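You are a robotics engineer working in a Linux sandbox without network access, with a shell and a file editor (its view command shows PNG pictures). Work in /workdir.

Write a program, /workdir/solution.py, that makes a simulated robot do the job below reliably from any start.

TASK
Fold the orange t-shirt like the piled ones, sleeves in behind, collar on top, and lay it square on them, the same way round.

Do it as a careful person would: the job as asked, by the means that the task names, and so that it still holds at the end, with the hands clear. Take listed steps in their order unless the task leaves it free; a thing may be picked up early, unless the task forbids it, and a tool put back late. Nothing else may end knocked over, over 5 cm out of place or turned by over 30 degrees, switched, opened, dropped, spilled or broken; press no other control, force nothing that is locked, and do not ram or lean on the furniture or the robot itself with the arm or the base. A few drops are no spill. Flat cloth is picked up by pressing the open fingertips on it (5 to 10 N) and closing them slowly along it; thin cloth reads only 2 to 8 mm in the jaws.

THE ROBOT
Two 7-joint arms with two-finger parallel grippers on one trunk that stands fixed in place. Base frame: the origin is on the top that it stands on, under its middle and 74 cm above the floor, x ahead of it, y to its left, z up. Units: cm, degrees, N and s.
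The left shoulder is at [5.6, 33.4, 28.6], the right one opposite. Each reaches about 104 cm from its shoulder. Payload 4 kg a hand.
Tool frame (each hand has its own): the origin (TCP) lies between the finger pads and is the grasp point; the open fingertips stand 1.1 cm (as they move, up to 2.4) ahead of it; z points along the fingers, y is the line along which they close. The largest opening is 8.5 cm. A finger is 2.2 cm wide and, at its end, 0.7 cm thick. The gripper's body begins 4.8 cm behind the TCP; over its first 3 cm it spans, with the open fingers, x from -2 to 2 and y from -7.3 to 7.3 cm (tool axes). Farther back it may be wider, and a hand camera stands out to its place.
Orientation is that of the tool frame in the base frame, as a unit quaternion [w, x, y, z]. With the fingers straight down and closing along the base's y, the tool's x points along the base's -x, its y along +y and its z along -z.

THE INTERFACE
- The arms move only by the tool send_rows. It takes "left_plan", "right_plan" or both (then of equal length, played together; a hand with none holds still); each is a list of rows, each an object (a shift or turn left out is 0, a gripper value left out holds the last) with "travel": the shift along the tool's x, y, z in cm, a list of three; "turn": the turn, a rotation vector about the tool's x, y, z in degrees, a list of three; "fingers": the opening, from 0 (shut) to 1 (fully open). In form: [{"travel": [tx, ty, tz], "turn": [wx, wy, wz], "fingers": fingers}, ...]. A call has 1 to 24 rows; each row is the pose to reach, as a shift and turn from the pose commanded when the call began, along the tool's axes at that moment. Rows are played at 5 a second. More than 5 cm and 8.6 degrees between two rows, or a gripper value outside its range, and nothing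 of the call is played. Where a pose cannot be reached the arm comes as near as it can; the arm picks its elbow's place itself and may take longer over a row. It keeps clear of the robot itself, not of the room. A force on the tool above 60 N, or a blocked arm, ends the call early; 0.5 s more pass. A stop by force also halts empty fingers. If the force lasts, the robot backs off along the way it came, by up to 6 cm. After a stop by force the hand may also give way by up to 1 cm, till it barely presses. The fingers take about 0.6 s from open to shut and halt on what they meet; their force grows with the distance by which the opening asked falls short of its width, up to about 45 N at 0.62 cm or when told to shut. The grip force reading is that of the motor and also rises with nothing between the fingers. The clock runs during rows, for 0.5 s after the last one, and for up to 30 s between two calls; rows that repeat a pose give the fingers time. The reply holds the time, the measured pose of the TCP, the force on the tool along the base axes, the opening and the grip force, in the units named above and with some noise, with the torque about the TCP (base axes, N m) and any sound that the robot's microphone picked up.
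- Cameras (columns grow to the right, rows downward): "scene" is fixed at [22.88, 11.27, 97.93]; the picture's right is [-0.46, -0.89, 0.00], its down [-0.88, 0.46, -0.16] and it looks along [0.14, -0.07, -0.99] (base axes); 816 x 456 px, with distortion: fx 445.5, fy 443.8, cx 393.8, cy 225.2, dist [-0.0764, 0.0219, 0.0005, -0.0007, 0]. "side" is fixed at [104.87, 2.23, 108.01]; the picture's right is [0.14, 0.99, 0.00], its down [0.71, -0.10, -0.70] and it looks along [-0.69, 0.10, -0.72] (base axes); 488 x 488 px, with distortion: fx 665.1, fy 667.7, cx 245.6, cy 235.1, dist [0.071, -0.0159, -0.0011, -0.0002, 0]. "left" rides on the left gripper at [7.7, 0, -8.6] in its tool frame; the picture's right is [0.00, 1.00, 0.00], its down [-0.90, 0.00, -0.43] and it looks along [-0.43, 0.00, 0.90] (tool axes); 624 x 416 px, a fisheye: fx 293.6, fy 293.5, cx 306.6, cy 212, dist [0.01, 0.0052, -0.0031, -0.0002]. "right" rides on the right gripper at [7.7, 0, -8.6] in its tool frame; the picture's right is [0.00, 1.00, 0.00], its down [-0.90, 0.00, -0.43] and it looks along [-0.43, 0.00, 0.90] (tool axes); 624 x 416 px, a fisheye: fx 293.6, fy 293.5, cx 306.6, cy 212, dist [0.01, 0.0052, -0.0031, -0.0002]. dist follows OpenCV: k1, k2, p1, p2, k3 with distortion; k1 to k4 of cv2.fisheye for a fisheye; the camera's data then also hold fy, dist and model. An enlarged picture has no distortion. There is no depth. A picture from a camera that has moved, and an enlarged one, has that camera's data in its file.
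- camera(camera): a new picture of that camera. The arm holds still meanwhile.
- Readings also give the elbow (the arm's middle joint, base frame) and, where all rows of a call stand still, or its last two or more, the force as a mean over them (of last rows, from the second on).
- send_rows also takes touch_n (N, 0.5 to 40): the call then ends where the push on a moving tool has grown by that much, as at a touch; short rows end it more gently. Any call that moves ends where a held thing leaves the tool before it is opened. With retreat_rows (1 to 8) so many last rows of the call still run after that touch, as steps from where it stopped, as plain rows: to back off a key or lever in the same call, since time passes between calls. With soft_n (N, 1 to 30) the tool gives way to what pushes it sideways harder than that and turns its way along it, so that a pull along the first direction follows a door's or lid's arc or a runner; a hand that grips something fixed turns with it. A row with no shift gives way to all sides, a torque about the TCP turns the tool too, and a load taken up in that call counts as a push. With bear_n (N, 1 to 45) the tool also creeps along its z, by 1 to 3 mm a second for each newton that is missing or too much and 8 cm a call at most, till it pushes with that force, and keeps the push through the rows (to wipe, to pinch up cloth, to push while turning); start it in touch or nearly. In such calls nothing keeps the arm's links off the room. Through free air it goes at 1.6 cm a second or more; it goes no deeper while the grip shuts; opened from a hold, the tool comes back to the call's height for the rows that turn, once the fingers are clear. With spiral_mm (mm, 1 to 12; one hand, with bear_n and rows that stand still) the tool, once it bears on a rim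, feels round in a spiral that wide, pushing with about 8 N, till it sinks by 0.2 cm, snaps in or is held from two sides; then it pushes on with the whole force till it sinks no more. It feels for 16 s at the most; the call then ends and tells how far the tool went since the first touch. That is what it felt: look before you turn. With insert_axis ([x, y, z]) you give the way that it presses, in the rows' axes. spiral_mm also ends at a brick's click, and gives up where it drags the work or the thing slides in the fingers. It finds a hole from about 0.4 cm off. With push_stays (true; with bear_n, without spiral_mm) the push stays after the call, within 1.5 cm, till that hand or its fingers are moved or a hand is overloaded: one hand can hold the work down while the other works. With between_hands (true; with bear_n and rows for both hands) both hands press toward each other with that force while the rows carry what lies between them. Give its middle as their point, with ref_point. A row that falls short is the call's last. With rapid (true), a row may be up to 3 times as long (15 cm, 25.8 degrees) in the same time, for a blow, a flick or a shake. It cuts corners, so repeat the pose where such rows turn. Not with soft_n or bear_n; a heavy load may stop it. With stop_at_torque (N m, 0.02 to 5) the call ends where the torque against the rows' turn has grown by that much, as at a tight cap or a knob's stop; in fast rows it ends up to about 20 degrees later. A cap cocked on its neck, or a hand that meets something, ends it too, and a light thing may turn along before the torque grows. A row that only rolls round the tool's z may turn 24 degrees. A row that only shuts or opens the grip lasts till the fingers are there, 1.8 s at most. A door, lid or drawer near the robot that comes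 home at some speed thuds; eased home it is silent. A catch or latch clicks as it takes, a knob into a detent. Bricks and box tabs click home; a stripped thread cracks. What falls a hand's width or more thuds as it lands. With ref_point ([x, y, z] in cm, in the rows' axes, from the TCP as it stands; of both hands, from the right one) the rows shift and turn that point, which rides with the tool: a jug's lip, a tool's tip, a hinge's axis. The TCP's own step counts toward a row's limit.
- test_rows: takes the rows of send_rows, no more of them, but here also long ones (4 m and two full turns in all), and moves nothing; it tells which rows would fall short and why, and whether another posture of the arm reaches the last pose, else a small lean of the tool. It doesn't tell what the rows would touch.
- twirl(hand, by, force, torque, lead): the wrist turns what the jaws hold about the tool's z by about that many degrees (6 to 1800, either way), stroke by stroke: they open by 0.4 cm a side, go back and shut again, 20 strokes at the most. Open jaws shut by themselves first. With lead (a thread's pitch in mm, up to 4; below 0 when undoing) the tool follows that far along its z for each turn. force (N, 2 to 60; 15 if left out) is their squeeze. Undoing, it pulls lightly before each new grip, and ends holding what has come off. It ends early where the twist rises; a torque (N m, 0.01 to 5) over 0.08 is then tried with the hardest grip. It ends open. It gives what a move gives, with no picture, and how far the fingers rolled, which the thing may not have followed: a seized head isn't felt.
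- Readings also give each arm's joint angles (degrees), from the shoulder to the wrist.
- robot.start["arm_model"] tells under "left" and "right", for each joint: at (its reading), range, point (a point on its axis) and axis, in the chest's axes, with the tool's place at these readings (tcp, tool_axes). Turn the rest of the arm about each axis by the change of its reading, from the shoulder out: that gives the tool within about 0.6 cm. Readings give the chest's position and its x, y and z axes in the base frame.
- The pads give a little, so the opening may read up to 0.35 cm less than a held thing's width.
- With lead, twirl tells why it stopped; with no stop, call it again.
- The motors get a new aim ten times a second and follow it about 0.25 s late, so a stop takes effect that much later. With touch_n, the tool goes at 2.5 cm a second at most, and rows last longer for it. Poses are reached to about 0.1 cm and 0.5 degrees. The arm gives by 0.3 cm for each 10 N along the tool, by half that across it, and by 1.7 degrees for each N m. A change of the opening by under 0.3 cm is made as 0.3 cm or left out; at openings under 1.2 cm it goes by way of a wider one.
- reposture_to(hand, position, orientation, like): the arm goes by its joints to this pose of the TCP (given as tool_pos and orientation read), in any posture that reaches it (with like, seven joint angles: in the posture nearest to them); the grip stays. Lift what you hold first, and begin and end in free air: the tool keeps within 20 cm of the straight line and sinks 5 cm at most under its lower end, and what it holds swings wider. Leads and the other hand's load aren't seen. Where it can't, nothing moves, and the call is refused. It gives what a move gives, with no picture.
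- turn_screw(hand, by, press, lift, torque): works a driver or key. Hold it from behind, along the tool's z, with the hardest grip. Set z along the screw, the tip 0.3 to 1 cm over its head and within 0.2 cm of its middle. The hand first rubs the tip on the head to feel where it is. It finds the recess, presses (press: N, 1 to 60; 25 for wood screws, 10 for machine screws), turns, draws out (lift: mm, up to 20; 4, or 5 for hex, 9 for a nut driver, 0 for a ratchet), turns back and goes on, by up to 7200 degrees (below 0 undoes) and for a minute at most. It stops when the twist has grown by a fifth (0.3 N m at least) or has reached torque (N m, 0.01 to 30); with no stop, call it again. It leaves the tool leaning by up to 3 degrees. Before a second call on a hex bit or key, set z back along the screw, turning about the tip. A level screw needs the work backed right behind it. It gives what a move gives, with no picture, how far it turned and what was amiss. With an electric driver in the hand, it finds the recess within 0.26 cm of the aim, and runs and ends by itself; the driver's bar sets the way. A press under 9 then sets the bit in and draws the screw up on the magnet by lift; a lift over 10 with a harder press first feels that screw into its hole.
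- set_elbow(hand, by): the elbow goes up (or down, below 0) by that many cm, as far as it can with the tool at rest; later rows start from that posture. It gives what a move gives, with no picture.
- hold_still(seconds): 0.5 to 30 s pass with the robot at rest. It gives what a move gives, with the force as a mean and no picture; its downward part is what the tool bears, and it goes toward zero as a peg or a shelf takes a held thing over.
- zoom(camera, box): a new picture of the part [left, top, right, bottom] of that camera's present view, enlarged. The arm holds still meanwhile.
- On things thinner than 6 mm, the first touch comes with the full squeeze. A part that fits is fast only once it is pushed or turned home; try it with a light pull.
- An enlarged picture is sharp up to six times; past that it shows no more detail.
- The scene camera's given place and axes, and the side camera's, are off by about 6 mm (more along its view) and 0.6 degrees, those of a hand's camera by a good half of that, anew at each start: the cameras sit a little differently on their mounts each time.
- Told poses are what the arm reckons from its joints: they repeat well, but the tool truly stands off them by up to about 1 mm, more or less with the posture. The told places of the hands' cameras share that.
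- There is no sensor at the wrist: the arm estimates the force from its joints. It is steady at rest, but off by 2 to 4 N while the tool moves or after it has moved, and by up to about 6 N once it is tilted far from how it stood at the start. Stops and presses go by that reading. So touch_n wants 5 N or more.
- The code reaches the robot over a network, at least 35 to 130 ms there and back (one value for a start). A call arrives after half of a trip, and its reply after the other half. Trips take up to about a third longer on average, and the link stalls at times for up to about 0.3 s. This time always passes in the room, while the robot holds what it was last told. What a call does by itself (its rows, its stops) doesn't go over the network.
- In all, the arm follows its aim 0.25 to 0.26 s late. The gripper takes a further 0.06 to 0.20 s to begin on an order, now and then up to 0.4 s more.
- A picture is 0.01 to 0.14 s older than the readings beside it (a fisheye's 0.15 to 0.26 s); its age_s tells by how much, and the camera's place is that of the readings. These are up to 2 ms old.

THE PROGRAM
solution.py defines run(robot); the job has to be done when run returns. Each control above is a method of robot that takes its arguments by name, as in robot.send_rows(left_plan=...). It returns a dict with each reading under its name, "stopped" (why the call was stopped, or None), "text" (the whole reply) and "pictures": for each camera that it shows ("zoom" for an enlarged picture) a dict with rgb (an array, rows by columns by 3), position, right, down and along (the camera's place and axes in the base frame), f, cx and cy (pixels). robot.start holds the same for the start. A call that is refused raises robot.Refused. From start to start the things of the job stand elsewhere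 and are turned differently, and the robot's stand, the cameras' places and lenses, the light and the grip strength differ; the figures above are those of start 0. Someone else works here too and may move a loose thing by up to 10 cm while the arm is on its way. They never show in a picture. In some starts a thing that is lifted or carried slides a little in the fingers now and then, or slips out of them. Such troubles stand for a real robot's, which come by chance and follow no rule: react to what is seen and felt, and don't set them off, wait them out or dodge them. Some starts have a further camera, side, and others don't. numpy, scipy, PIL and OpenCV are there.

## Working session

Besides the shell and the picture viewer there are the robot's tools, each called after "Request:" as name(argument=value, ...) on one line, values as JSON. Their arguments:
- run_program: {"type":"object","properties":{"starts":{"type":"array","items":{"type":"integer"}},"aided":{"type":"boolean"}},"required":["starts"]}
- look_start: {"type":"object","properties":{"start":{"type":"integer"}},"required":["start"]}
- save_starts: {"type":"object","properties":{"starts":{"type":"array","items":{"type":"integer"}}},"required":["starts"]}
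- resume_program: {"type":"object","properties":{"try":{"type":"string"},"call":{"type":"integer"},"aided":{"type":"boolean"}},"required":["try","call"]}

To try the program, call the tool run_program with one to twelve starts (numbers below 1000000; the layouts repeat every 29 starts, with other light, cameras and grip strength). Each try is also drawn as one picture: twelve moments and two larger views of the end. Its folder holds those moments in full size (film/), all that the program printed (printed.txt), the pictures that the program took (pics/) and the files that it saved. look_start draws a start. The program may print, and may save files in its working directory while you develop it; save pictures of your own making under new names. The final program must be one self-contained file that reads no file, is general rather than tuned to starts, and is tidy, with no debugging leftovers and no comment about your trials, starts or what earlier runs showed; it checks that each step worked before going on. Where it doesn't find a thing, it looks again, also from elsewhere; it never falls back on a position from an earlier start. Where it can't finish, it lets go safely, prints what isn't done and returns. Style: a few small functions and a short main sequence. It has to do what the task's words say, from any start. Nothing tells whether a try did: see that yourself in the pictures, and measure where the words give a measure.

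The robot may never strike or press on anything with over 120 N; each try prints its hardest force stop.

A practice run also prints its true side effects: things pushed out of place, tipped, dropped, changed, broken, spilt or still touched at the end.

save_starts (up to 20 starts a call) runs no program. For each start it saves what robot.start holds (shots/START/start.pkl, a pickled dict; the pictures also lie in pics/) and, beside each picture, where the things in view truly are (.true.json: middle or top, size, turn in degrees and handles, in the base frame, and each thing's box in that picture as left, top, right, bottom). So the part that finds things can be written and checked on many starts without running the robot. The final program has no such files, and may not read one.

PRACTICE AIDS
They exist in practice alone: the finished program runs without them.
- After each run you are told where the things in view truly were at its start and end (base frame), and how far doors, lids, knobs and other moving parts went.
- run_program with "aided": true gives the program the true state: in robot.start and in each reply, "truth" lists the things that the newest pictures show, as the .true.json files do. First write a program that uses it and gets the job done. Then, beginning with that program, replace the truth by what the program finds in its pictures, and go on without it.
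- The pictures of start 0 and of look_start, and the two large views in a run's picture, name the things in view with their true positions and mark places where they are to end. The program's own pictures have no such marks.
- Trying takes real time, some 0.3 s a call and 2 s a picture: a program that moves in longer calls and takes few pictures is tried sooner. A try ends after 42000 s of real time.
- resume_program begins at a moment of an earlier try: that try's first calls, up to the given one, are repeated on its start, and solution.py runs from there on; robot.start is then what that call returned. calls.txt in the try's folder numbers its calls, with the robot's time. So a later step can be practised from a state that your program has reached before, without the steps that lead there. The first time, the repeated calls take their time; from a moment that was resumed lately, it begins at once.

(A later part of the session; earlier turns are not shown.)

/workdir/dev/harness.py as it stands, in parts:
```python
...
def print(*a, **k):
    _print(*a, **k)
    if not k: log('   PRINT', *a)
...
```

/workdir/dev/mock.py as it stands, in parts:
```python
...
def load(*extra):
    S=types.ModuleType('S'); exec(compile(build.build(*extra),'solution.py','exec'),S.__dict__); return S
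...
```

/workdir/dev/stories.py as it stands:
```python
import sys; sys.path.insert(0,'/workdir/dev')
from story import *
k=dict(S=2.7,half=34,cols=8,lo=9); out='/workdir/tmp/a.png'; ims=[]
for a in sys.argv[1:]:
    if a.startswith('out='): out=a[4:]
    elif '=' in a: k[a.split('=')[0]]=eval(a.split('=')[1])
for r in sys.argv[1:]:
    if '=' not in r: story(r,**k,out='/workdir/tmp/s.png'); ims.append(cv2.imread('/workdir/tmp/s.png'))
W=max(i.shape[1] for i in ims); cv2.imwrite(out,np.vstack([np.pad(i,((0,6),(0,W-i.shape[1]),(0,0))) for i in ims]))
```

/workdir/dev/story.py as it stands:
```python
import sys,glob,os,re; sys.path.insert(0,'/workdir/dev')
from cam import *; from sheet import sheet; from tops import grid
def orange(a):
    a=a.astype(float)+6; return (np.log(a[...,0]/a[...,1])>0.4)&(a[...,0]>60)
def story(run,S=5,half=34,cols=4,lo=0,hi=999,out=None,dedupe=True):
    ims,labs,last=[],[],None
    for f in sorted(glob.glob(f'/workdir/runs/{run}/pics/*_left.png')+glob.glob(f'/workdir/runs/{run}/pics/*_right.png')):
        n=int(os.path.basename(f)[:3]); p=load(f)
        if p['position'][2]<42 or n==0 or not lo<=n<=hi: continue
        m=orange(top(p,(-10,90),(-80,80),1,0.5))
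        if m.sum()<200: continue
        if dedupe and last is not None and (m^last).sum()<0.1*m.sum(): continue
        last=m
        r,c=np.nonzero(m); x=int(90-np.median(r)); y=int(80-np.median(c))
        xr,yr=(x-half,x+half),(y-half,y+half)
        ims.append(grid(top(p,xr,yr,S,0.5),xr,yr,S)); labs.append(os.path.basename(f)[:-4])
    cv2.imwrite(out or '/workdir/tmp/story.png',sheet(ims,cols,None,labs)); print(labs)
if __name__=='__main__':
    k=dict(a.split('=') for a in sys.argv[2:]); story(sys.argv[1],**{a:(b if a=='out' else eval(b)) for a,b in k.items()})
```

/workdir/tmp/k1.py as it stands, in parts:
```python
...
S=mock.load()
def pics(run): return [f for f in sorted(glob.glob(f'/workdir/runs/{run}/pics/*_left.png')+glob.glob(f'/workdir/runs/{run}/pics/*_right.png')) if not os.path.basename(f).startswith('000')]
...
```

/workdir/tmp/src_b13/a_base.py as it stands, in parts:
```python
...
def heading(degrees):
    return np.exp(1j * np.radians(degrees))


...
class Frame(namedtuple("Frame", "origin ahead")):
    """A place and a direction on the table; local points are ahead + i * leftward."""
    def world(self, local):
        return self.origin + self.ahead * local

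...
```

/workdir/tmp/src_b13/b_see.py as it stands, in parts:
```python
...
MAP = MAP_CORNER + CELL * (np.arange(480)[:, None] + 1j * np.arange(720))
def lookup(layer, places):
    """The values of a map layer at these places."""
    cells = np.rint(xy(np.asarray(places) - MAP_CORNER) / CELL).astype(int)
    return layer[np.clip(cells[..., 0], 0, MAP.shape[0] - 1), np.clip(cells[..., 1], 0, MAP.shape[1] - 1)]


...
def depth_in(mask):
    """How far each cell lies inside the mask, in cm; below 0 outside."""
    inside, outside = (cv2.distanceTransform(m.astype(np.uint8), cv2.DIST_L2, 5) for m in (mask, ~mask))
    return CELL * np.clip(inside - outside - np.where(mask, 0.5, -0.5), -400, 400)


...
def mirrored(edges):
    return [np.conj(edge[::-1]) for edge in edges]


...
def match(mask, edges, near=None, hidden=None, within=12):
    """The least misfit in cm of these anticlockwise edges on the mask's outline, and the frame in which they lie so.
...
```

```bash
cd /workdir && wc -l runs/025_start597/calls.txt runs/025_start603/calls.txt; sed -n '100,190p' runs/025_start597/calls.txt | cut -c1-260
```

```text
  409 runs/025_start597/calls.txt
  538 runs/025_start603/calls.txt
  947 total
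100 245.6 s send_rows
101 247.7 s send_rows
102 253.2 s send_rows
103 258.4 s send_rows
104 261.1 s send_rows
105 265.7 s send_rows
106 268.1 s reposture_to
107 271.5 s reposture_to
108 271.6 s camera
109 274.1 s send_rows
110 276.4 s reposture_to
111 276.5 s camera
112 281.8 s send_rows
113 281.9 s camera
114 282.0 s camera
115 283.3 s send_rows
116 285.0 s send_rows
117 286.7 s send_rows
118 288.5 s send_rows
119 291.1 s send_rows
120 293.2 s send_rows
121 296.0 s send_rows
122 300.3 s send_rows
123 300.4 s camera
124 306.1 s send_rows
125 306.1 s camera
126 306.3 s camera
127 308.3 s send_rows
128 310.1 s send_rows
129 311.8 s send_rows
130 313.4 s send_rows
131 315.2 s send_rows
132 317.6 s send_rows
133 319.9 s send_rows
134 324.5 s send_rows
135 326.9 s reposture_to
136 326.9 s camera
137 330.5 s send_rows
138 330.6 s camera
139 334.2 s send_rows
140 334.3 s camera
141 334.5 s camera
142 335.9 s send_rows
143 337.9 s send_rows
144 339.9 s send_rows
145 342.0 s send_rows
146 347.1 s send_rows
147 351.3 s send_rows
148 354.2 s send_rows
149 358.6 s send_rows
150 358.7 s camera
151 367.1 s send_rows
152 367.1 s camera
153 367.3 s camera
154 368.7 s send_rows
155 370.5 s send_rows
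156 372.3 s send_rows
157 374.4 s send_rows
158 379.1 s send_rows
159 383.8 s send_rows
160 387.2 s send_rows
161 392.5 s send_rows
162 395.6 s reposture_to
163 395.7 s camera
164 401.7 s send_rows
165 401.8 s camera
166 403.1 s send_rows
167 404.9 s send_rows
168 406.4 s send_rows
169 412.2 s send_rows
170 416.4 s send_rows
171 419.1 s send_rows
172 423.4 s send_rows
173 426.6 s reposture_to
174 426.7 s camera
175 431.5 s send_rows
176 431.6 s camera
177 431.8 s camera
178 433.0 s send_rows
179 434.7 s send_rows
180 436.4 s send_rows
181 438.5 s send_rows
182 439.9 s send_rows
183 444.8 s send_rows
184 447.2 s send_rows
185 448.3 s hold_still
186 452.0 s send_rows
187 455.0 s send_rows
188 459.4 s send_rows
189 462.0 s reposture_to
190 462.1 s camera
```

```bash
cd /workdir && python3 dev/stories.py 025_start597 025_start603 S=2.6 cols=10 half=34
```

```text
['011_left', '026_right', '032_left', '049_right', '055_left', '070_right', '090_left', '106_left', '121_left', '137_left', '154_left', '169_left', '171_left', '184_left', '199_left', '211_right', '229_left', '244_left', '257_right', '270_right', '282_right', '299_left', '316_left', '330_left', '343_left', '354_left', '372_left', '386_right', '402_right', '407_left', '430_left', '434_left']
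['011_right', '026_right', '046_right', '065_right', '082_right', '096_right', '098_left', '114_left', '133_right', '144_right', '160_right', '176_right', '191_right', '205_right', '219_right', '231_right', '248_right', '263_right', '276_right', '292_right', '306_right', '321_right', '334_right', '351_right', '369_right', '384_right', '395_right', '411_right', '426_right', '436_right', '452_right', '465_right', '480_right', '500_right', '511_right', '527_right', '542_right', '554_right', '569_right', '581_right', '583_left', '596_left']
```

View /workdir/tmp/a.png

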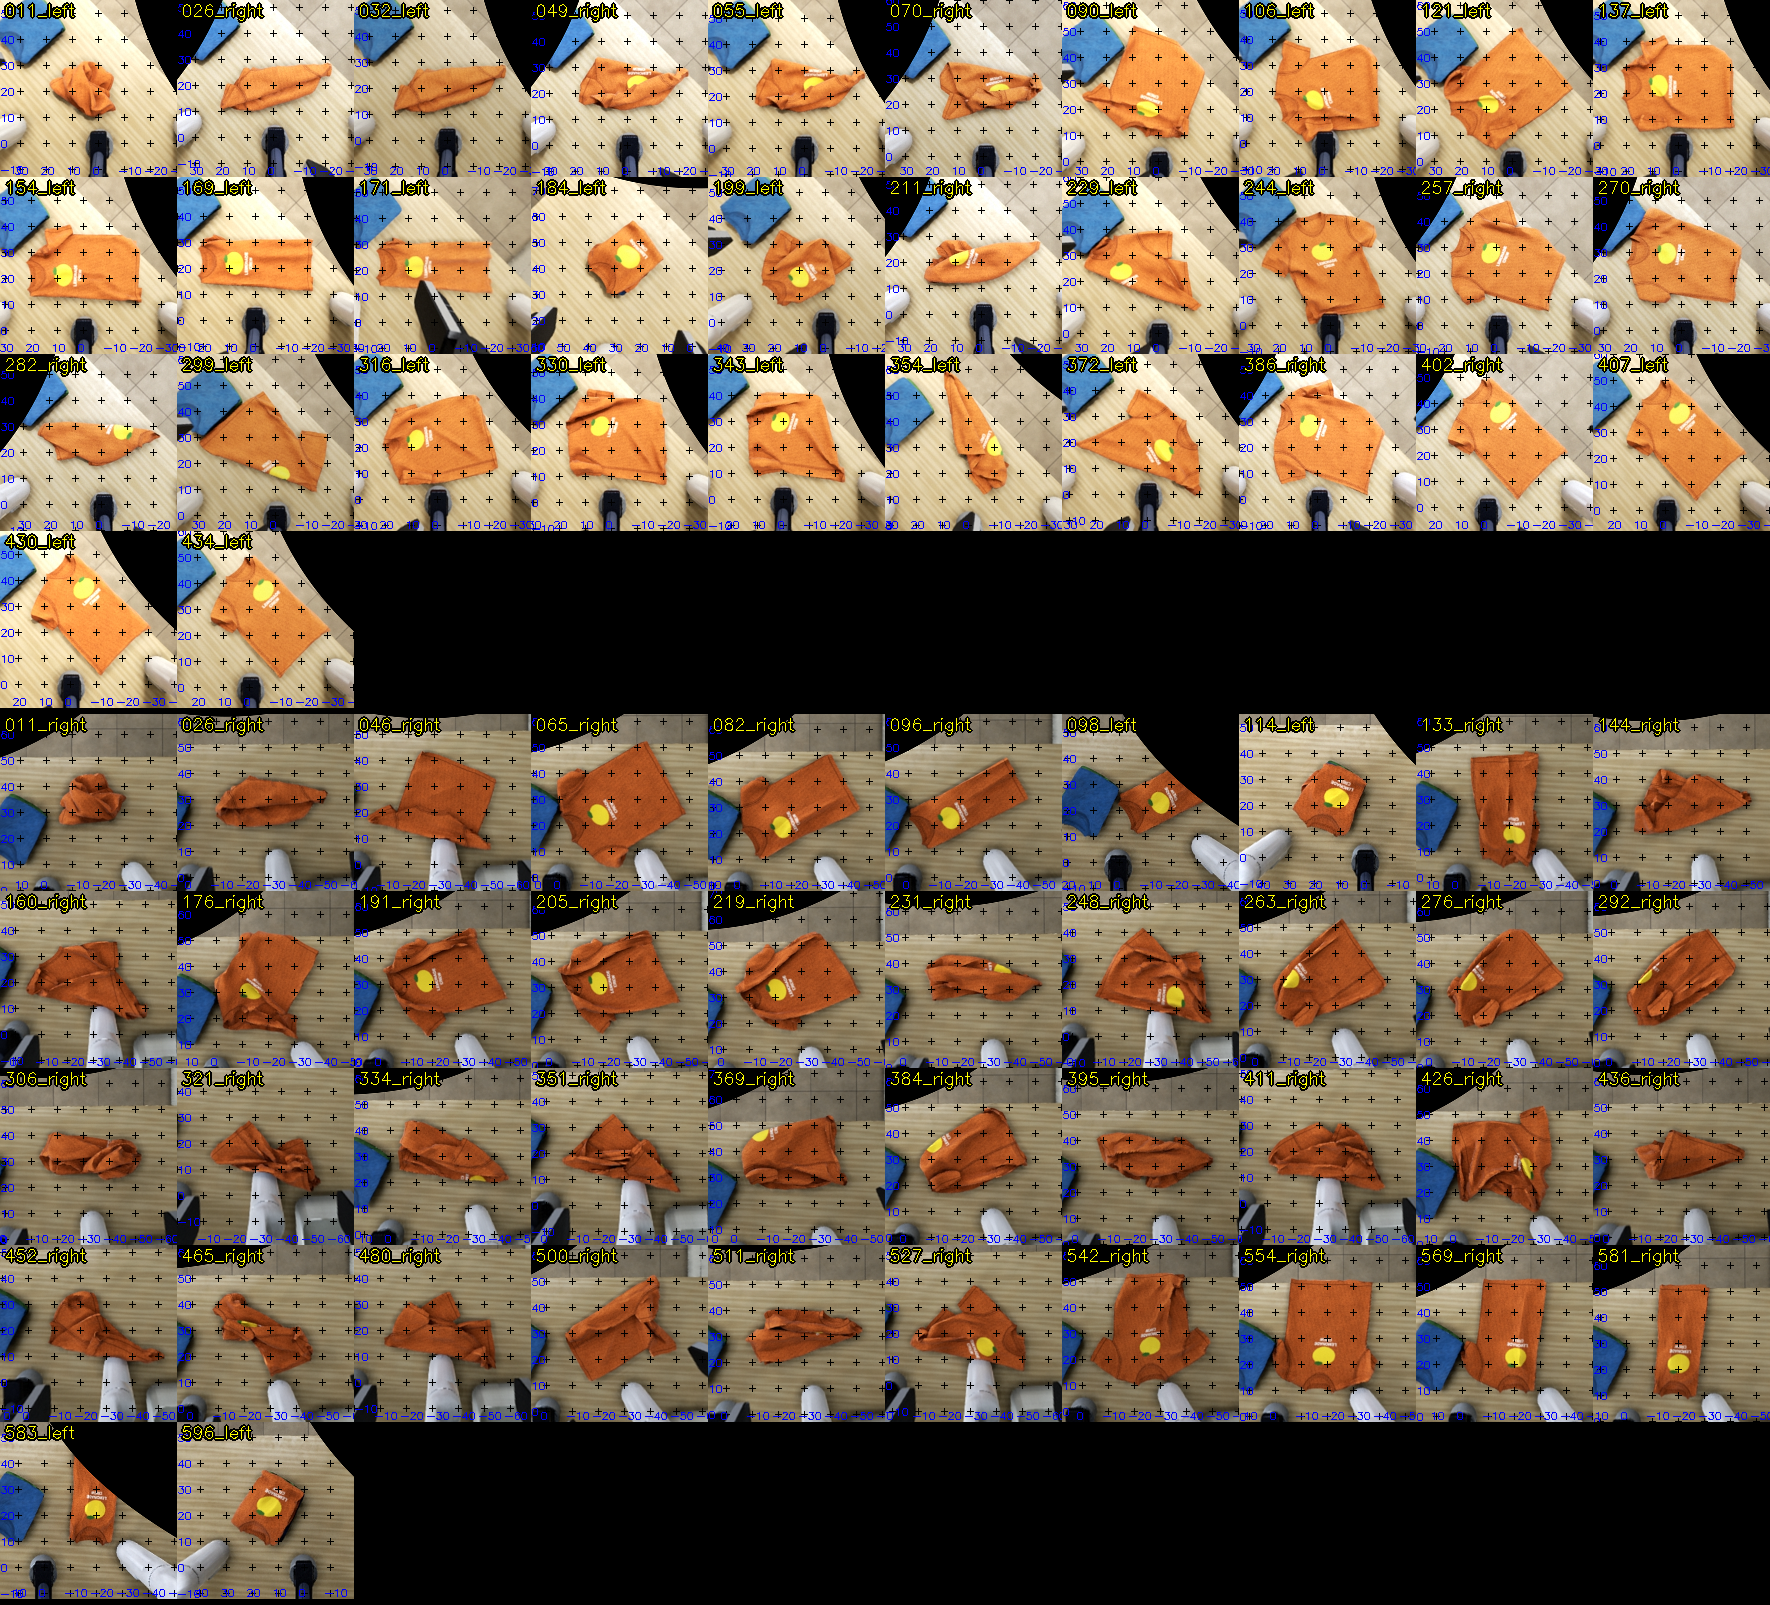

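```bash
cd /workdir && sed -n '330,409p' runs/025_start597/calls.txt | awk '{printf "%s:%s:%s  ", $1,$2,$4} END {print ""}'; ls runs/025_start597/pics | grep png | tail -30 | tr '\n' ' '
```

```text
330:794.7:send_rows  331:796.8:send_rows  332:800.6:send_rows  333:804.2:send_rows  334:808.2:send_rows  335:810.8:send_rows  336:814.6:send_rows  337:814.7:camera  338:820.7:send_rows  339:825.3:reposture_to  340:825.4:camera  341:825.5:camera  342:826.9:send_rows  343:828.7:send_rows  344:830.5:send_rows  345:832.1:send_rows  346:837.5:send_rows  347:842.4:send_rows  348:845.6:send_rows  349:850.5:send_rows  350:855.6:reposture_to  351:858.9:reposture_to  352:859.0:camera  353:866.0:send_rows  354:868.0:send_rows  355:872.2:send_rows  356:875.1:reposture_to  357:875.2:camera  358:881.5:send_rows  359:885.6:send_rows  360:895.0:send_rows  361:899.8:reposture_to  362:899.9:camera  363:905.8:send_rows  364:908.3:send_rows  365:912.2:send_rows  366:914.0:send_rows  367:917.2:reposture_to  368:917.3:camera  369:923.1:send_rows  370:926.8:send_rows  371:933.3:send_rows  372:933.5:camera  373:940.0:send_rows  374:943.5:send_rows  375:949.4:send_rows  376:949.6:camera  377:952.9:send_rows  378:954.7:send_rows  379:966.3:reposture_to  380:966.4:camera  381:972.9:send_rows  382:977.5:send_rows  383:987.0:send_rows  384:991.8:reposture_to  385:991.9:camera  386:998.1:send_rows  387:1002.7:send_rows  388:1011.4:send_rows  389:1016.2:reposture_to  390:1018.7:reposture_to  391:1018.8:camera  392:1025.0:send_rows  393:1029.1:send_rows  394:1034.9:send_rows  395:1040.7:reposture_to  396:1040.8:camera  397:1046.3:send_rows  398:1050.8:send_rows  399:1060.2:send_rows  400:1065.1:reposture_to  401:1065.2:camera  402:1070.8:send_rows  403:1075.2:send_rows  404:1078.8:send_rows  405:1082.6:send_rows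  406:1088.2:reposture_to  407:1088.3:camera  408:1094.5:send_rows  409:1098.6:send_rows  
302_right.png 316_left.png 318_left.png 319_right.png 330_left.png 332_left.png 333_right.png 343_left.png 345_left.png 354_left.png 357_left.png 358_right.png 372_left.png 374_left.png 375_right.png 386_right.png 389_left.png 390_right.png 402_right.png 407_left.png 413_left.png 419_left.png 425_left.png 430_left.png 434_left.png 440_left.png 446_left.png 452_left.png 457_left.png 463_left.png 
```

```bash
cd /workdir && cat tmp/q1.py tmp/q3.py
```

```text
import sys; sys.path.insert(0,'/workdir/dev'); sys.path.insert(0,'/workdir/tmp')
from k1 import *
from mock import STAND
ST=pickle.load(open('/workdir/tmp/states.pkl','rb')); T=pickle.load(open('/workdir/tmp/tables.pkl','rb')); EDGE={k:S.depth_in(v[0]) for k,v in T.items()}
def job(a):
    run,f=a; v=S.read_view(load(f)); hidden=EDGE[STAND[int(run.split('start')[1])%29]]<.5
    mis,whole=S.match(v.shirt,S.SKIRT+S.YOKE); sk,skirt=S.match(v.shirt,S.SKIRT,None,hidden)
    lem=S.MAP[v.printed].mean() if v.printed.any() else np.nan
    return dict(run=run,f=f,shirt=np.packbits(v.shirt),printed=np.packbits(v.printed),mis=mis,whole=tuple(whole),sk=sk,skirt=tuple(skirt),collar=S.find_collar(v.shirt,whole)[0],lem=whole.local(lem),pa=S.area(v.printed),area=S.area(v.shirt))
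if __name__=='__main__':
    jobs=[(r,s[0]) for r,q in ST.items() for s in q if s[3]>600 and not s[2]]; print(len(jobs))
    with Pool(2) as P: out=P.map(job,jobs,4)
    pickle.dump(out,open('/workdir/tmp/open.pkl','wb'))
    fl=[o for o in out if o['mis']<1 and o['sk']<.74 and o['collar']<.9 and o['pa']>10]; L=np.array([o['lem'] for o in fl]); print(len(fl),np.median(L.real),np.median(L.imag))
    for o in sorted(fl,key=lambda o:-abs(o['lem']-np.median(L.real)))[:25]: print(o['run'],os.path.basename(o['f']),np.round(o['lem'],1),'%.2f %.2f %.2f pa %.0f'%(o['mis'],o['sk'],o['collar'],o['pa']))
"""before and after pictures of each spread in harness runs, by grip"""
import sys; sys.path.insert(0,'/workdir/dev'); sys.path.insert(0,'/workdir/tmp')
from k1 import *
O={o['f']:o for o in pickle.load(open('/workdir/tmp/open.pkl','rb'))}; un=lambda b:np.unpackbits(b).reshape(S.MAP.shape)>0
out=[]
for d in sorted(glob.glob('/workdir/runs/02[1-4]_start*')):
    run=os.path.basename(d); F=[f for f in sorted(glob.glob(d+'/pics/*.png')) if not os.path.basename(f).startswith('000')]; k=0; last=None; cur=None
    for l in open(d+'/log.txt'):
        m=re.match(r'(\d+) t\S+ w\d+ (\S+) (left|right|side|scene)( TRUTH.*|$)',l.rstrip())
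        H=re.findall(r'\| (l|r) \[([^]]*)\] F\[[^]]*\] w(\S+) ff(\d+)',l); P=np.array([[float(x) for x in h[1].split(',')] for h in H])
        if m and k<len(F):
            f=F[k]; k+=1
            if 'look_for_shirt' in m[2]:
                if cur and 'end' in cur: cur['after']=f; out.append(cur); cur=None
                last=f
            elif cur and m[3] in('side','scene'): cur.setdefault(m[3],[]).append(f)
        if 'spread/pinch/press' in l and len(H)==2: cur=dict(run=run,before=last,hold=P,w=[float(h[2]) for h in H])
        if cur and 'spread/hang/carry' in l and len(H)==2: cur['hang']=P
        if cur and 'spread/carry' in l and len(H)==2: cur['end']=P
pickle.dump(out,open('/workdir/tmp/spreads.pkl','wb'))
want=sys.argv[1]; ims=[];labs=[]
for o in out:
    z=o['hang'][:,2].mean(); kind='S' if z<41.5 else 'N' if abs(S.place_of(o['hold'][0]-o['hold'][1]))<16 else 'H'
    if kind!=want: continue
    e=S.place_of(o['end']).mean(); a=S.unit(e-S.place_of(o['hang']).mean()); h=S.place_of(o['hold'])
    b=rect(load(o['before']),h.mean(),1,.5,1,40) ; v=S.read_view(load(o['before'])); c=S.MAP[v.shirt].mean(); a0=S.unit((h[0]-h[1])*1j); a0*=np.sign(((h.mean()-c)/a0).real)
    b=rect(load(o['before']),h.mean()-17*a0,a0,.5,3,29)
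    for p in h: q=(p-h.mean()+17*a0)/a0; cv2.circle(b,(round(87-3*q.imag),round(87-3*q.real)),3,(255,0,0),-1)
    ims+=[b,rect(load(o['after']),e-17*a,a,.5,3,29)]; labs+=[o['run'][1:3]+o['run'][-4:]+' %.0f'%abs(h[0]-h[1]),os.path.basename(o['after'])[:3]]
print(len(ims)//2); cv2.imwrite('/workdir/tmp/a.png',sheet(ims,10,None,labs))
```

```bash
cd /workdir && cat > tmp/q4.py <<'EOF'
"""transitions between kinds of open states"""
import sys; sys.path.insert(0,'/workdir/dev'); sys.path.insert(0,'/workdir/tmp')
from k1 import *
import collections
O=pickle.load(open('/workdir/tmp/open.pkl','rb')); un=lambda b:np.unpackbits(b).reshape(S.MAP.shape)>0
PRINT=-13.4
CORE=np.add.outer(np.linspace(-4,-37,12),[-8j,-4j,0,4j,8j]).ravel()
BEYOND=np.add.outer([4,-46],[-6j,0,6j]).ravel()
def by_print(shirt,printed):
    ways=heading(np.arange(0,360,3))[:,None]; fr=S.Frame(S.MAP[printed].mean()-PRINT*ways,ways); D=S.depth_in(shirt)
    d=S.lookup(D,fr.world(CORE)); o=S.lookup(D,fr.world(BEYOND)); k=np.argmax(np.clip(d,-4,8).mean(1)-.5*np.maximum(o,-2).mean(1))
    return S.Frame(fr.origin[k,0],ways[k,0]),(d[k]>0).mean()
def job(o):
    sh,pr=un(o['shirt']),un(o['printed'])
    whole=o['mis']<1 and o['sk']<.74
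    o['up']=min(S.match(sh,e)[0] for e in (S.UPPER_EDGE,S.mirrored(S.UPPER_EDGE)))
    if o['pa']>10: f,o['c']=by_print(sh,pr); o['fr']=tuple(f)
    else: o['c']=0
    o['kind']='F' if whole and o['collar']<.9 else 'W' if whole else 'H'*int(o['sk']<.74)+'S'*int(o['up']<.73) or '-'
    o['kind']+='p' if o['c']>.87 else 'e' if o['pa']>10 else ''
    return o
with Pool(2) as P: O=P.map(job,O,8)
pickle.dump(O,open('/workdir/tmp/open2.pkl','wb'))
for run in sorted({o['run'] for o in O}):
    q=[o for o in O if o['run']==run]; print(run[1:3],run[9:],' '.join('%s:%s'%(os.path.basename(o['f'])[:3],o['kind']) for o in q))
EOF
time python3 tmp/q4.py
```

```text
19 408 052:H 073:Fp 094:Hp 111:-p 158:-e 177:-e 211:Se 227:- 247:- 262:-
19 414 095:- 132:Sp 150:Fp 169:HSp 186:-p 188:-e 227:-p 262:S 298:H
19 417 029:- 052:H 071:Fp 094:HSp 111:-p 155:-p 170:-e 190:-e 206:-e 226:- 288:- 302:-
19 420 030:- 052:H 074:Fp 094:-p 112:-p 184:-e 219:S 289:S
19 421 051:H 073:Fp 094:-p 112:-p 185:- 220:S 238:Hp 256:Fp 275:-p 291:-p
19 428 029:- 059:- 122:S 138:-e 157:S 178:Fp 195:Fp 214:Hp 231:-p 272:-p
21 437 058:- 078:Fp 098:Fp 118:Fp 137:-p 155:-p 200:-p 217:Hp 234:Fp 253:Hp 271:-p
21 439 054:H 075:F 097:Fp 115:Fp 135:-p 152:-p 194:Sp 212:Hp 229:Fp 248:-p 266:-p
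21 440 053:HSp 075:Fp 095:-p 113:-p 116:-p 161:-p 196:-e 214:Sp 231:Fp 250:Sp 267:-p 269:-p
21 445 052:H 072:Fp 093:Sp 111:-p 158:-p 174:- 196:- 213:Hp 233:Fp 252:Sp 268:-p
21 455 053:H 074:Fp 095:-p 112:-p 115:-p 166:-p 181:-e 200:-e 219:- 256:S 274:Fp 293:Sp 310:-p
21 462 053:- 073:- 090:- 111:S 134:Fp 153:Sp 171:-e 213:-p 230:He 247:Sp 265:-e
22 493 053:H 076:Fp 096:Sp 113:Fp 133:-p 150:-p 152:-p
22 494 053:H 073:F 093:HSp 111:Fp 131:HSp 148:-p 150:-p
22 496 053:S 072:Fp 092:Sp 110:-p
22 499 052:H 072:Fp 093:-p 110:-p
22 500 055:H 077:Fp 097:Hp 115:-p 118:-e
22 502 052:H 071:H 089:Fp 109:Sp 127:-p
22 505 033:- 105:- 142:-
22 508 053:H 075:Fp 095:Fp 115:-p 134:-p
22 509 054:H 078:-p 114:- 135:- 154:-
22 511 053:H 075:Fp 095:-p 115:-p
22 514 029:- 053:S 075:Hp 093:Sp 113:Se 137:-p 153:S 172:Se
22 518 054:H 074:Fp 096:-p 115:-p 117:-p
23 522 054:H 075:Fp 096:Hp 115:-e 150:-e 167:Fp 186:-p 221:- 241:S 258:Fp 276:-p
23 526 053:H 073:Fp 093:-p 112:-p
23 528 029:- 053:H 075:Fp 097:-p 114:-p
23 534 031:S 055:H 082:F 103:Sp 120:Fp 140:-p 157:-p 198:-p 234:-e 253:F 271:-p 290:Wp 309:Sp
23 537 029:- 053:H 075:Fp 096:-p 113:-p 163:-p 180:-e 200:- 218:- 254:S
23 538 054:H 074:Fp 096:-p 113:-p 131:-p 134:-p 174:-p 210:- 229:F 249:HSp 266:HSp 283:-p 318:Sp
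23 542 053:H 077:Fp 097:-p 117:-p
23 543 030:- 059:H 081:Fp 101:-p 119:-p 164:-p 200:-e 217:F 237:Fp 256:-p 272:-p
23 545 029:S 054:H 076:HSp 094:Fp 119:-p 136:-p 182:-p 218:- 240:W 259:Hp
23 547 055:H 077:Fp 099:-p 118:-p 120:-p
23 548 053:H 075:Fp 095:-p 113:-p 162:-p 177:- 198:S 216:Fp 218:Fp 235:Sp 254:-e 271:-e 287:-e
23 550 030:- 054:H 077:Fp 099:Sp 116:-p 119:-p
24 551 051:H 079:Fp 097:HSp 116:Fp 136:Hp 153:-p 155:-e
24 553 029:- 056:- 079:HSp 097:Fp 117:HSp 134:-p
24 558 056:H 078:Fp 098:Hp 116:-p 119:-e
24 560 030:- 053:H 072:F 092:Fp 113:Fp 132:-p 149:-p 188:-p 224:Sp 241:Fp 260:-p 276:-p 332:- 352:S 369:Fp 387:-p 403:-e
24 566 053:H 073:Fp 095:Fp 114:-p 131:-p 180:-p 197:-e 217:-e 236:Fp 255:Wp 272:Wp 293:-p 310:-e
24 567 054:H 077:Fp 097:HSp 115:Fp 135:Hp 152:-p
24 572 055:H 076:F 099:Fp 119:Hp 136:-p
24 573 055:H 075:Fp 096:-p 115:-p
24 574 054:H 076:Fp 096:Fp 116:-p 133:-p
24 575 055:H 079:Fp 099:Sp 119:-p 121:-e
24 577 053:H 075:Fp 095:-p 113:-p 161:-p 181:-e 201:Se 224:Fp 242:-p 259:-p
24 578 052:- 074:Hp 092:-p 130:-e 150:-p 185:H 204:Wp 223:Sp 240:-e
25 581 044:H 062:Fp 079:Hp 094:-e 109:-e 123:-e 136:-e 150:-e 181:S 194:Fp 207:Fp 222:Hp 235:Fp 250:-p 263:-p 265:-e 295:-p 313:HSp 326:Hp 340:-p 366:S 379:-p 391:Se 409:- 424:- 453:Hp 467:Hp 494:H 508:F 523:Hp 537:HSp 549:HSp 582:-e 597:-p 624:S 637:-p
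25 583 045:H 064:Fp 081:Sp 096:-p
25 585 046:H 065:Fp 082:-p 096:-p 098:-p
25 588 047:H 066:Fp 083:Sp 098:-p 101:-e
25 590 046:H 062:Fp 079:-p 093:-p 095:-p
25 591 049:H 064:Fp 081:Hp 095:-p
25 593 046:H 066:Fp 083:Hp 098:-p 100:-p
25 595 045:- 064:S 079:-p 093:- 109:Sp 123:Fp 139:Sp 153:-e 185:-p 196:- 214:S 228:Fp 242:-p 255:-p 269:Fp 283:-p 296:-p 327:-p 341:- 358:- 374:Fp 389:Sp 401:-p
25 597 090:Hp 106:HSp 121:Fp 137:Fp 154:-p 169:-p 171:-p 199:-e 229:-e 244:Sp 257:HSp 270:Hp 299:-e 316:Fp 330:Hp 343:-p 372:Sp 386:Hp 402:Hp
25 599 044:H 063:F 081:Fp 097:Hp 111:-p 126:-p 139:-p 142:-p
25 603 046:H 065:Fp 082:Hp 096:-p 133:-p 144:- 160:S 176:Hp 191:Hp 205:Hp 219:Hp 248:-p 263:Fe 276:He 292:-e 334:- 351:- 369:He 384:-e 395:S 411:S 426:-p 480:- 500:- 527:-e 542:Sp 554:Fp 569:-p 581:-p
25 606 047:H 066:Fp 083:-p 098:-p
real	0m44.735s
user	1m15.858s
sys	0m10.840s
```

```bash
cd /workdir && grep -c "" runs/02[1-5]_start*/printed.txt | wc -l; cat runs/02[1-5]_start*/printed.txt | grep -a Setback | sort | uniq -c; for f in runs/02[1-4]_start*/log.txt; do grep -a -B1 "PRINT Setback: a hand" $f | grep -av "^--" | cut -c1-420 | sed "s#^#${f:5:12} #"; done
```

```text
54
     20 Setback: a hand did not get to its place
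      2 Setback: the shirt has been moved
      5 Setback: the shirt has slipped from the fingers
      1 Setback: the shirt is out of shape
```

```bash
cd /workdir && awk '{printf "%s:%s:%s  ", $1,$2,substr($4,1,4)} END {print ""}' runs/025_start603/calls.txt | cut -c1-9000 | fold -w 4000 | sed -n '2,3p' | cut -c1-3500; cat runs/025_start595/printed.txt
```

```text
 260:660.3:send  261:663.3:send  262:663.4:came  263:669.1:send  264:669.2:came  265:669.4:came  266:670.7:send  267:672.4:send  268:674.2:send  269:676.3:send  270:680.5:send  271:682.8:send  272:683.9:hold  273:687.6:send  274:690.6:send  275:696.0:send  276:696.1:came  277:700.0:send  278:700.1:came  279:701.5:send  280:703.3:send  281:704.9:send  282:708.3:send  283:712.5:send  284:715.2:repo  285:719.5:send  286:721.6:send  287:725.8:send  288:725.9:came  289:731.7:send  290:731.8:came  291:732.0:came  292:733.4:send  293:735.1:send  294:736.9:send  295:739.0:send  296:740.4:send  297:741.8:send  298:746.4:send  299:748.5:send  300:749.6:hold  301:753.0:send  302:756.0:send  303:761.2:send  304:761.3:came  305:767.4:send  306:767.5:came  307:767.7:came  308:769.7:send  309:771.5:send  310:773.3:send  311:774.9:send  312:776.9:send  313:777.6:send  314:779.5:send  315:781.1:send  316:785.9:send  317:790.3:send  318:792.1:send  319:797.8:send  320:802.0:repo  321:802.1:came  322:809.1:send  323:809.2:came  324:809.3:came  325:810.7:send  326:812.5:send  327:814.3:send  328:816.4:send  329:821.1:send  330:822.0:repo  331:826.5:send  332:828.2:send  333:833.8:send  334:838.0:repo  335:838.2:came  336:843.1:send  337:843.2:came  338:844.5:send  339:846.2:send  340:848.3:send  341:851.7:send  342:854.9:send  343:859.3:send  344:861.6:send  345:864.6:send  346:864.7:came  347:870.1:send  348:870.2:came  349:870.3:came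  350:871.8:send  351:873.6:send  352:875.4:send  353:877.5:send  354:878.8:send  355:882.3:send  356:884.9:send  357:886.0:hold  358:889.6:send  359:891.8:send  360:897.8:send  361:897.9:came  362:904.4:send  363:904.5:came  364:904.7:came  365:906.7:send  366:908.5:send  367:910.2:send  368:911.8:send  369:917.6:send  370:921.4:send  371:924.2:send  372:929.9:send  373:932.6:repo  374:935.8:repo  375:935.9:came  376:939.7:send  377:939.8:came  378:941.1:send  379:942.9:send  380:945.0:send  381:948.8:send  382:953.1:send  383:955.5:send  384:959.2:send  385:959.3:came  386:964.9:send  387:965.0:came  388:965.2:came  389:967.2:send  390:968.9:send  391:970.9:send  392:973.0:send  393:974.4:send  394:978.6:send  395:980.8:send  396:981.9:hold  397:985.6:send  398:988.4:send  399:993.6:send  400:993.7:came  401:997.6:send  402:997.7:came  403:999.0:send  404:1000.5:send  405:1002.1:send  406:1005.7:send  407:1009.3:send  408:1013.5:send  409:1015.5:send  410:1019.7:send  411:1022.1:repo  412:1022.2:came  413:1027.8:send  414:1027.9:came  415:1028.0:came  416:1029.3:send  417:1031.0:send  418:1032.8:send  419:1034.4:send  420:1035.7:send  421:1040.3:send  422:1042.5:send  423:1043.6:hold  424:1047.3:send  425:1050.1:send  426:1056.1:send  427:1056.2:came  428:1062.3:send  429:1062.4:came  430:1062.6:came  431:1064.6:send  432:1066.3:send  433:1068.1:send  434:1069.7:send  435:1073.9:send  436:1078.1:send  437:1079.6:repo  438:1084.9:send  439:1088.3:send  440:1091.3:send  441:1094.1:send  442:1095.0:send  443:1095.9:send  444:1103.3:send  445:1109.6:repo  446:1109.8:came  447:1115.4:send  448:1115.5:came  449:1116.8:send  450:1118.4:send  451:1120.0:send  452:1125.2:send  453:1130.6:send  454:1132.8:send  455:1136.5:send  456:1136.6:came  457:1142.2:send  458:1142.3:came  459:1142.5:came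  460:1143.8:send  461:1145.4:send  462:1147.2:send  463:1148.8:send  464:1150.0:send  465:1151.4:send  466:1156.0:send  467:1157.9:send  468:1159.0:hold  469:1162.6:send  470:1165.6:send  471:1170.8:send  472:1170.9:came  473:1177.4:send  474:1
ame  504:1252.2:send  505:1253.9:send  506:1255.7:send  507:1257.8:send  508:1260.3:send  509:1263.4:send  510:1266.4:send  511:1271.3:send  512:1271.4:came  513:1276.7:send  514:1276.8:came  515:1277.0:came  516:1279.0:send  517:1280.7:send  518:1282.4:send  519:1284.5:send  520:1287.1:send  521:1290.0:send  522:1293.0:send  523:1297.2:send  524:1297.3:came  525:1301.5:send  526:1301.6:came  527:1308.0:send  528:1308.1:came  529:1308.3:came  530:1309.7:send  531:1311.6:send  532:1313.5:send  533:1315.8:send  534:1320.7:send  535:1324.9:send  536:1326.9:send  537:1332.3:send  538:1332.4:came  
Folding again: its size is not that of the others
Folding again: its front and collar do not show on top
The shirt lies folded on the pile.
```

```bash
cd /workdir && cat > tmp/q5.py <<'EOF'
import sys; sys.path.insert(0,'/workdir/dev'); sys.path.insert(0,'/workdir/tmp')
from k1 import *
run=sys.argv[1]; F=pics(run); k=0; s=''
for l in open(f'/workdir/runs/{run}/calls.txt'):
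    w=l.split()
    if len(w)<4 or not w[0].isdigit(): continue
    if w[3]=='camera':
        p=load(F[k])['position']; s+=('\n' if p[2]>42 else '')+' [%s %s %.0f,%.0f,%.0f]'%(w[1],os.path.basename(F[k])[:5],*p); k+=1
    else: s+=' '+w[3][0]
print(s)
EOF
python3 tmp/q5.py 025_start603
```

```text
 r r
 [15.6 005_l 45,26,60]
 [15.7 006_r 45,-26,60] s
 [19.5 008_l 33,2,57] s
 [34.2 011_r 41,-12,58] s [39.1 013_r 22,1,22] s s s s s s s s
 [62.2 026_r 47,-28,57] s [67.6 029_l 29,-21,23] [67.7 030_r 35,-59,22] s s s s s s s h s s s
 [95.9 046_r 41,-32,57] s [101.7 049_l 45,-18,22] [101.9 050_r 37,-40,20] s s s s s s s s s r
 [133.4 065_r 41,-17,57] s
 [136.4 067_r 41,-15,57] s [141.8 070_l 17,-16,23] [142.0 071_r 35,-52,22] s s s s s s s s
 [162.0 082_r 41,-13,57] s [166.4 084_l 29,-10,23] [166.6 085_r 48,-43,23] s s s s s s s s
 [185.4 096_r 39,-14,57] s
 [190.0 098_l 33,1,57] s [194.7 101_l 46,-14,16] [194.8 102_r 32,-22,20] s s s s s s s s r
 [219.8 114_l 33,1,57] s [227.0 116_l 29,29,21] [227.2 117_r 22,12,27] s s s s s s s s s s s s
 [258.5 133_r 41,-11,57] s [263.1 135_r 52,-34,23] s s s s s s s
 [284.2 144_r 47,-28,57] s [289.5 147_l 28,-17,23] [289.6 148_r 31,-59,22] s s s s s s h s s s
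 [316.4 160_r 41,-31,57] s [322.9 163_l 30,-21,23] [323.0 164_r 37,-47,21] s s s s s r s s s r
 [353.2 176_r 41,-11,57] s [359.1 178_l 50,-2,23] [359.3 179_r 47,-29,23] s s s s s s s s r
 [387.8 191_r 41,-17,57] s [395.3 193_l 48,-36,26] [395.5 194_r 36,-42,21] s s s s s s s s r
 [423.3 205_r 41,-17,57] s [431.1 208_l 48,-36,26] [431.3 209_r 37,-42,21] s s s s s s s s
 [457.3 219_r 46,-22,57] s [461.9 221_r 35,-13,23] s s s s s s s s
 [485.1 231_r 47,-28,57] s [491.0 233_l 36,-20,23] [491.2 234_r 32,-59,22] s s s s s s s s h s s s
 [519.3 248_r 41,-32,57] s [525.6 250_l 24,-15,23] [525.8 251_r 39,-18,21] s s s s s s s s s r
 [556.8 263_r 42,-17,57] s [562.5 265_l 48,-35,25] [562.6 266_r 38,-42,21] s s s s s s s s
 [586.9 276_r 45,-22,57] s [595.0 278_l 48,-39,26] [595.1 279_r 43,-51,22] s s s s s r s s s r
 [633.5 292_r 45,-22,57] s [637.4 294_r 22,1,22] s s s s s s s s s s s
 [663.4 306_r 47,-28,57] s [669.2 309_l 32,-26,23] [669.4 310_r 33,-59,22] s s s s s s h s s s
 [696.1 321_r 41,-32,57] s [700.1 323_r 17,-51,16] s s s s s r s s s
 [725.9 334_r 43,-22,57] s [731.8 336_l 34,-15,23] [732.0 337_r 18,-55,18] s s s s s s s s h s s s
 [761.3 351_r 41,-31,57] s [767.5 353_l 23,-13,23] [767.7 354_r 41,-33,21] s s s s s s s s s s s s r
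 [802.1 369_r 42,-15,58] s [809.2 371_l 48,-38,25] [809.3 372_r 37,-47,21] s s s s s r s s s r
 [838.2 384_r 41,-17,57] s [843.2 386_r 30,-14,24] s s s s s s s s
 [864.7 395_r 47,-28,57] s [870.2 397_l 35,-19,23] [870.3 398_r 32,-59,22] s s s s s s s h s s s
 [897.9 411_r 41,-32,57] s [904.5 413_l 26,-29,23] [904.7 414_r 23,-57,20] s s s s s s s s r r
 [935.9 426_r 41,-11,57] s [939.8 428_r 43,7,23] s s s s s s s
 [959.3 436_r 47,-29,57] s [965.0 438_l 29,-22,23] [965.2 439_r 33,-59,22] s s s s s s s h s s s
 [993.7 452_r 41,-32,57] s [997.7 454_r 23,-46,16] s s s s s s s s r
 [1022.2 465_r 44,-22,57] s [1027.9 467_l 38,-20,23] [1028.0 468_r 22,-56,19] s s s s s s s h s s s
 [1056.2 480_r 41,-32,57] s [1062.4 482_l 22,-20,23] [1062.6 483_r 36,-26,20] s s s s s s r s s s s s s s r
 [1109.8 500_r 41,-11,57] s [1115.5 502_r 48,-49,23] s s s s s s s
 [1136.6 511_r 47,-28,57] s [1142.3 513_l 29,-20,23] [1142.5 514_r 32,-59,22] s s s s s s s s h s s s
 [1170.9 527_r 41,-32,57] s [1177.6 529_l 24,-15,23] [1177.7 530_r 38,-22,21] s s s s s s s s s r
 [1210.6 542_r 41,-17,57] s [1217.1 544_l 15,-22,23] [1217.2 545_r 20,-51,17] s s s s s s s s
 [1241.8 554_r 41,-11,57] s
 [1244.6 556_r 43,-14,57] s [1250.0 558_l 25,-26,19] [1250.2 559_r 57,-30,24] s s s s s s s s
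 [1271.4 569_r 41,-11,57] s [1276.8 571_l 22,-12,23] [1277.0 572_r 58,-15,23] s s s s s s s s
 [1297.3 581_r 43,-14,57] s
 [1301.6 583_l 33,1,57] s [1308.1 585_l 34,-2,16] [1308.3 586_r 33,-16,22] s s s s s s s s
 [1332.4 596_l 33,1,57]
```

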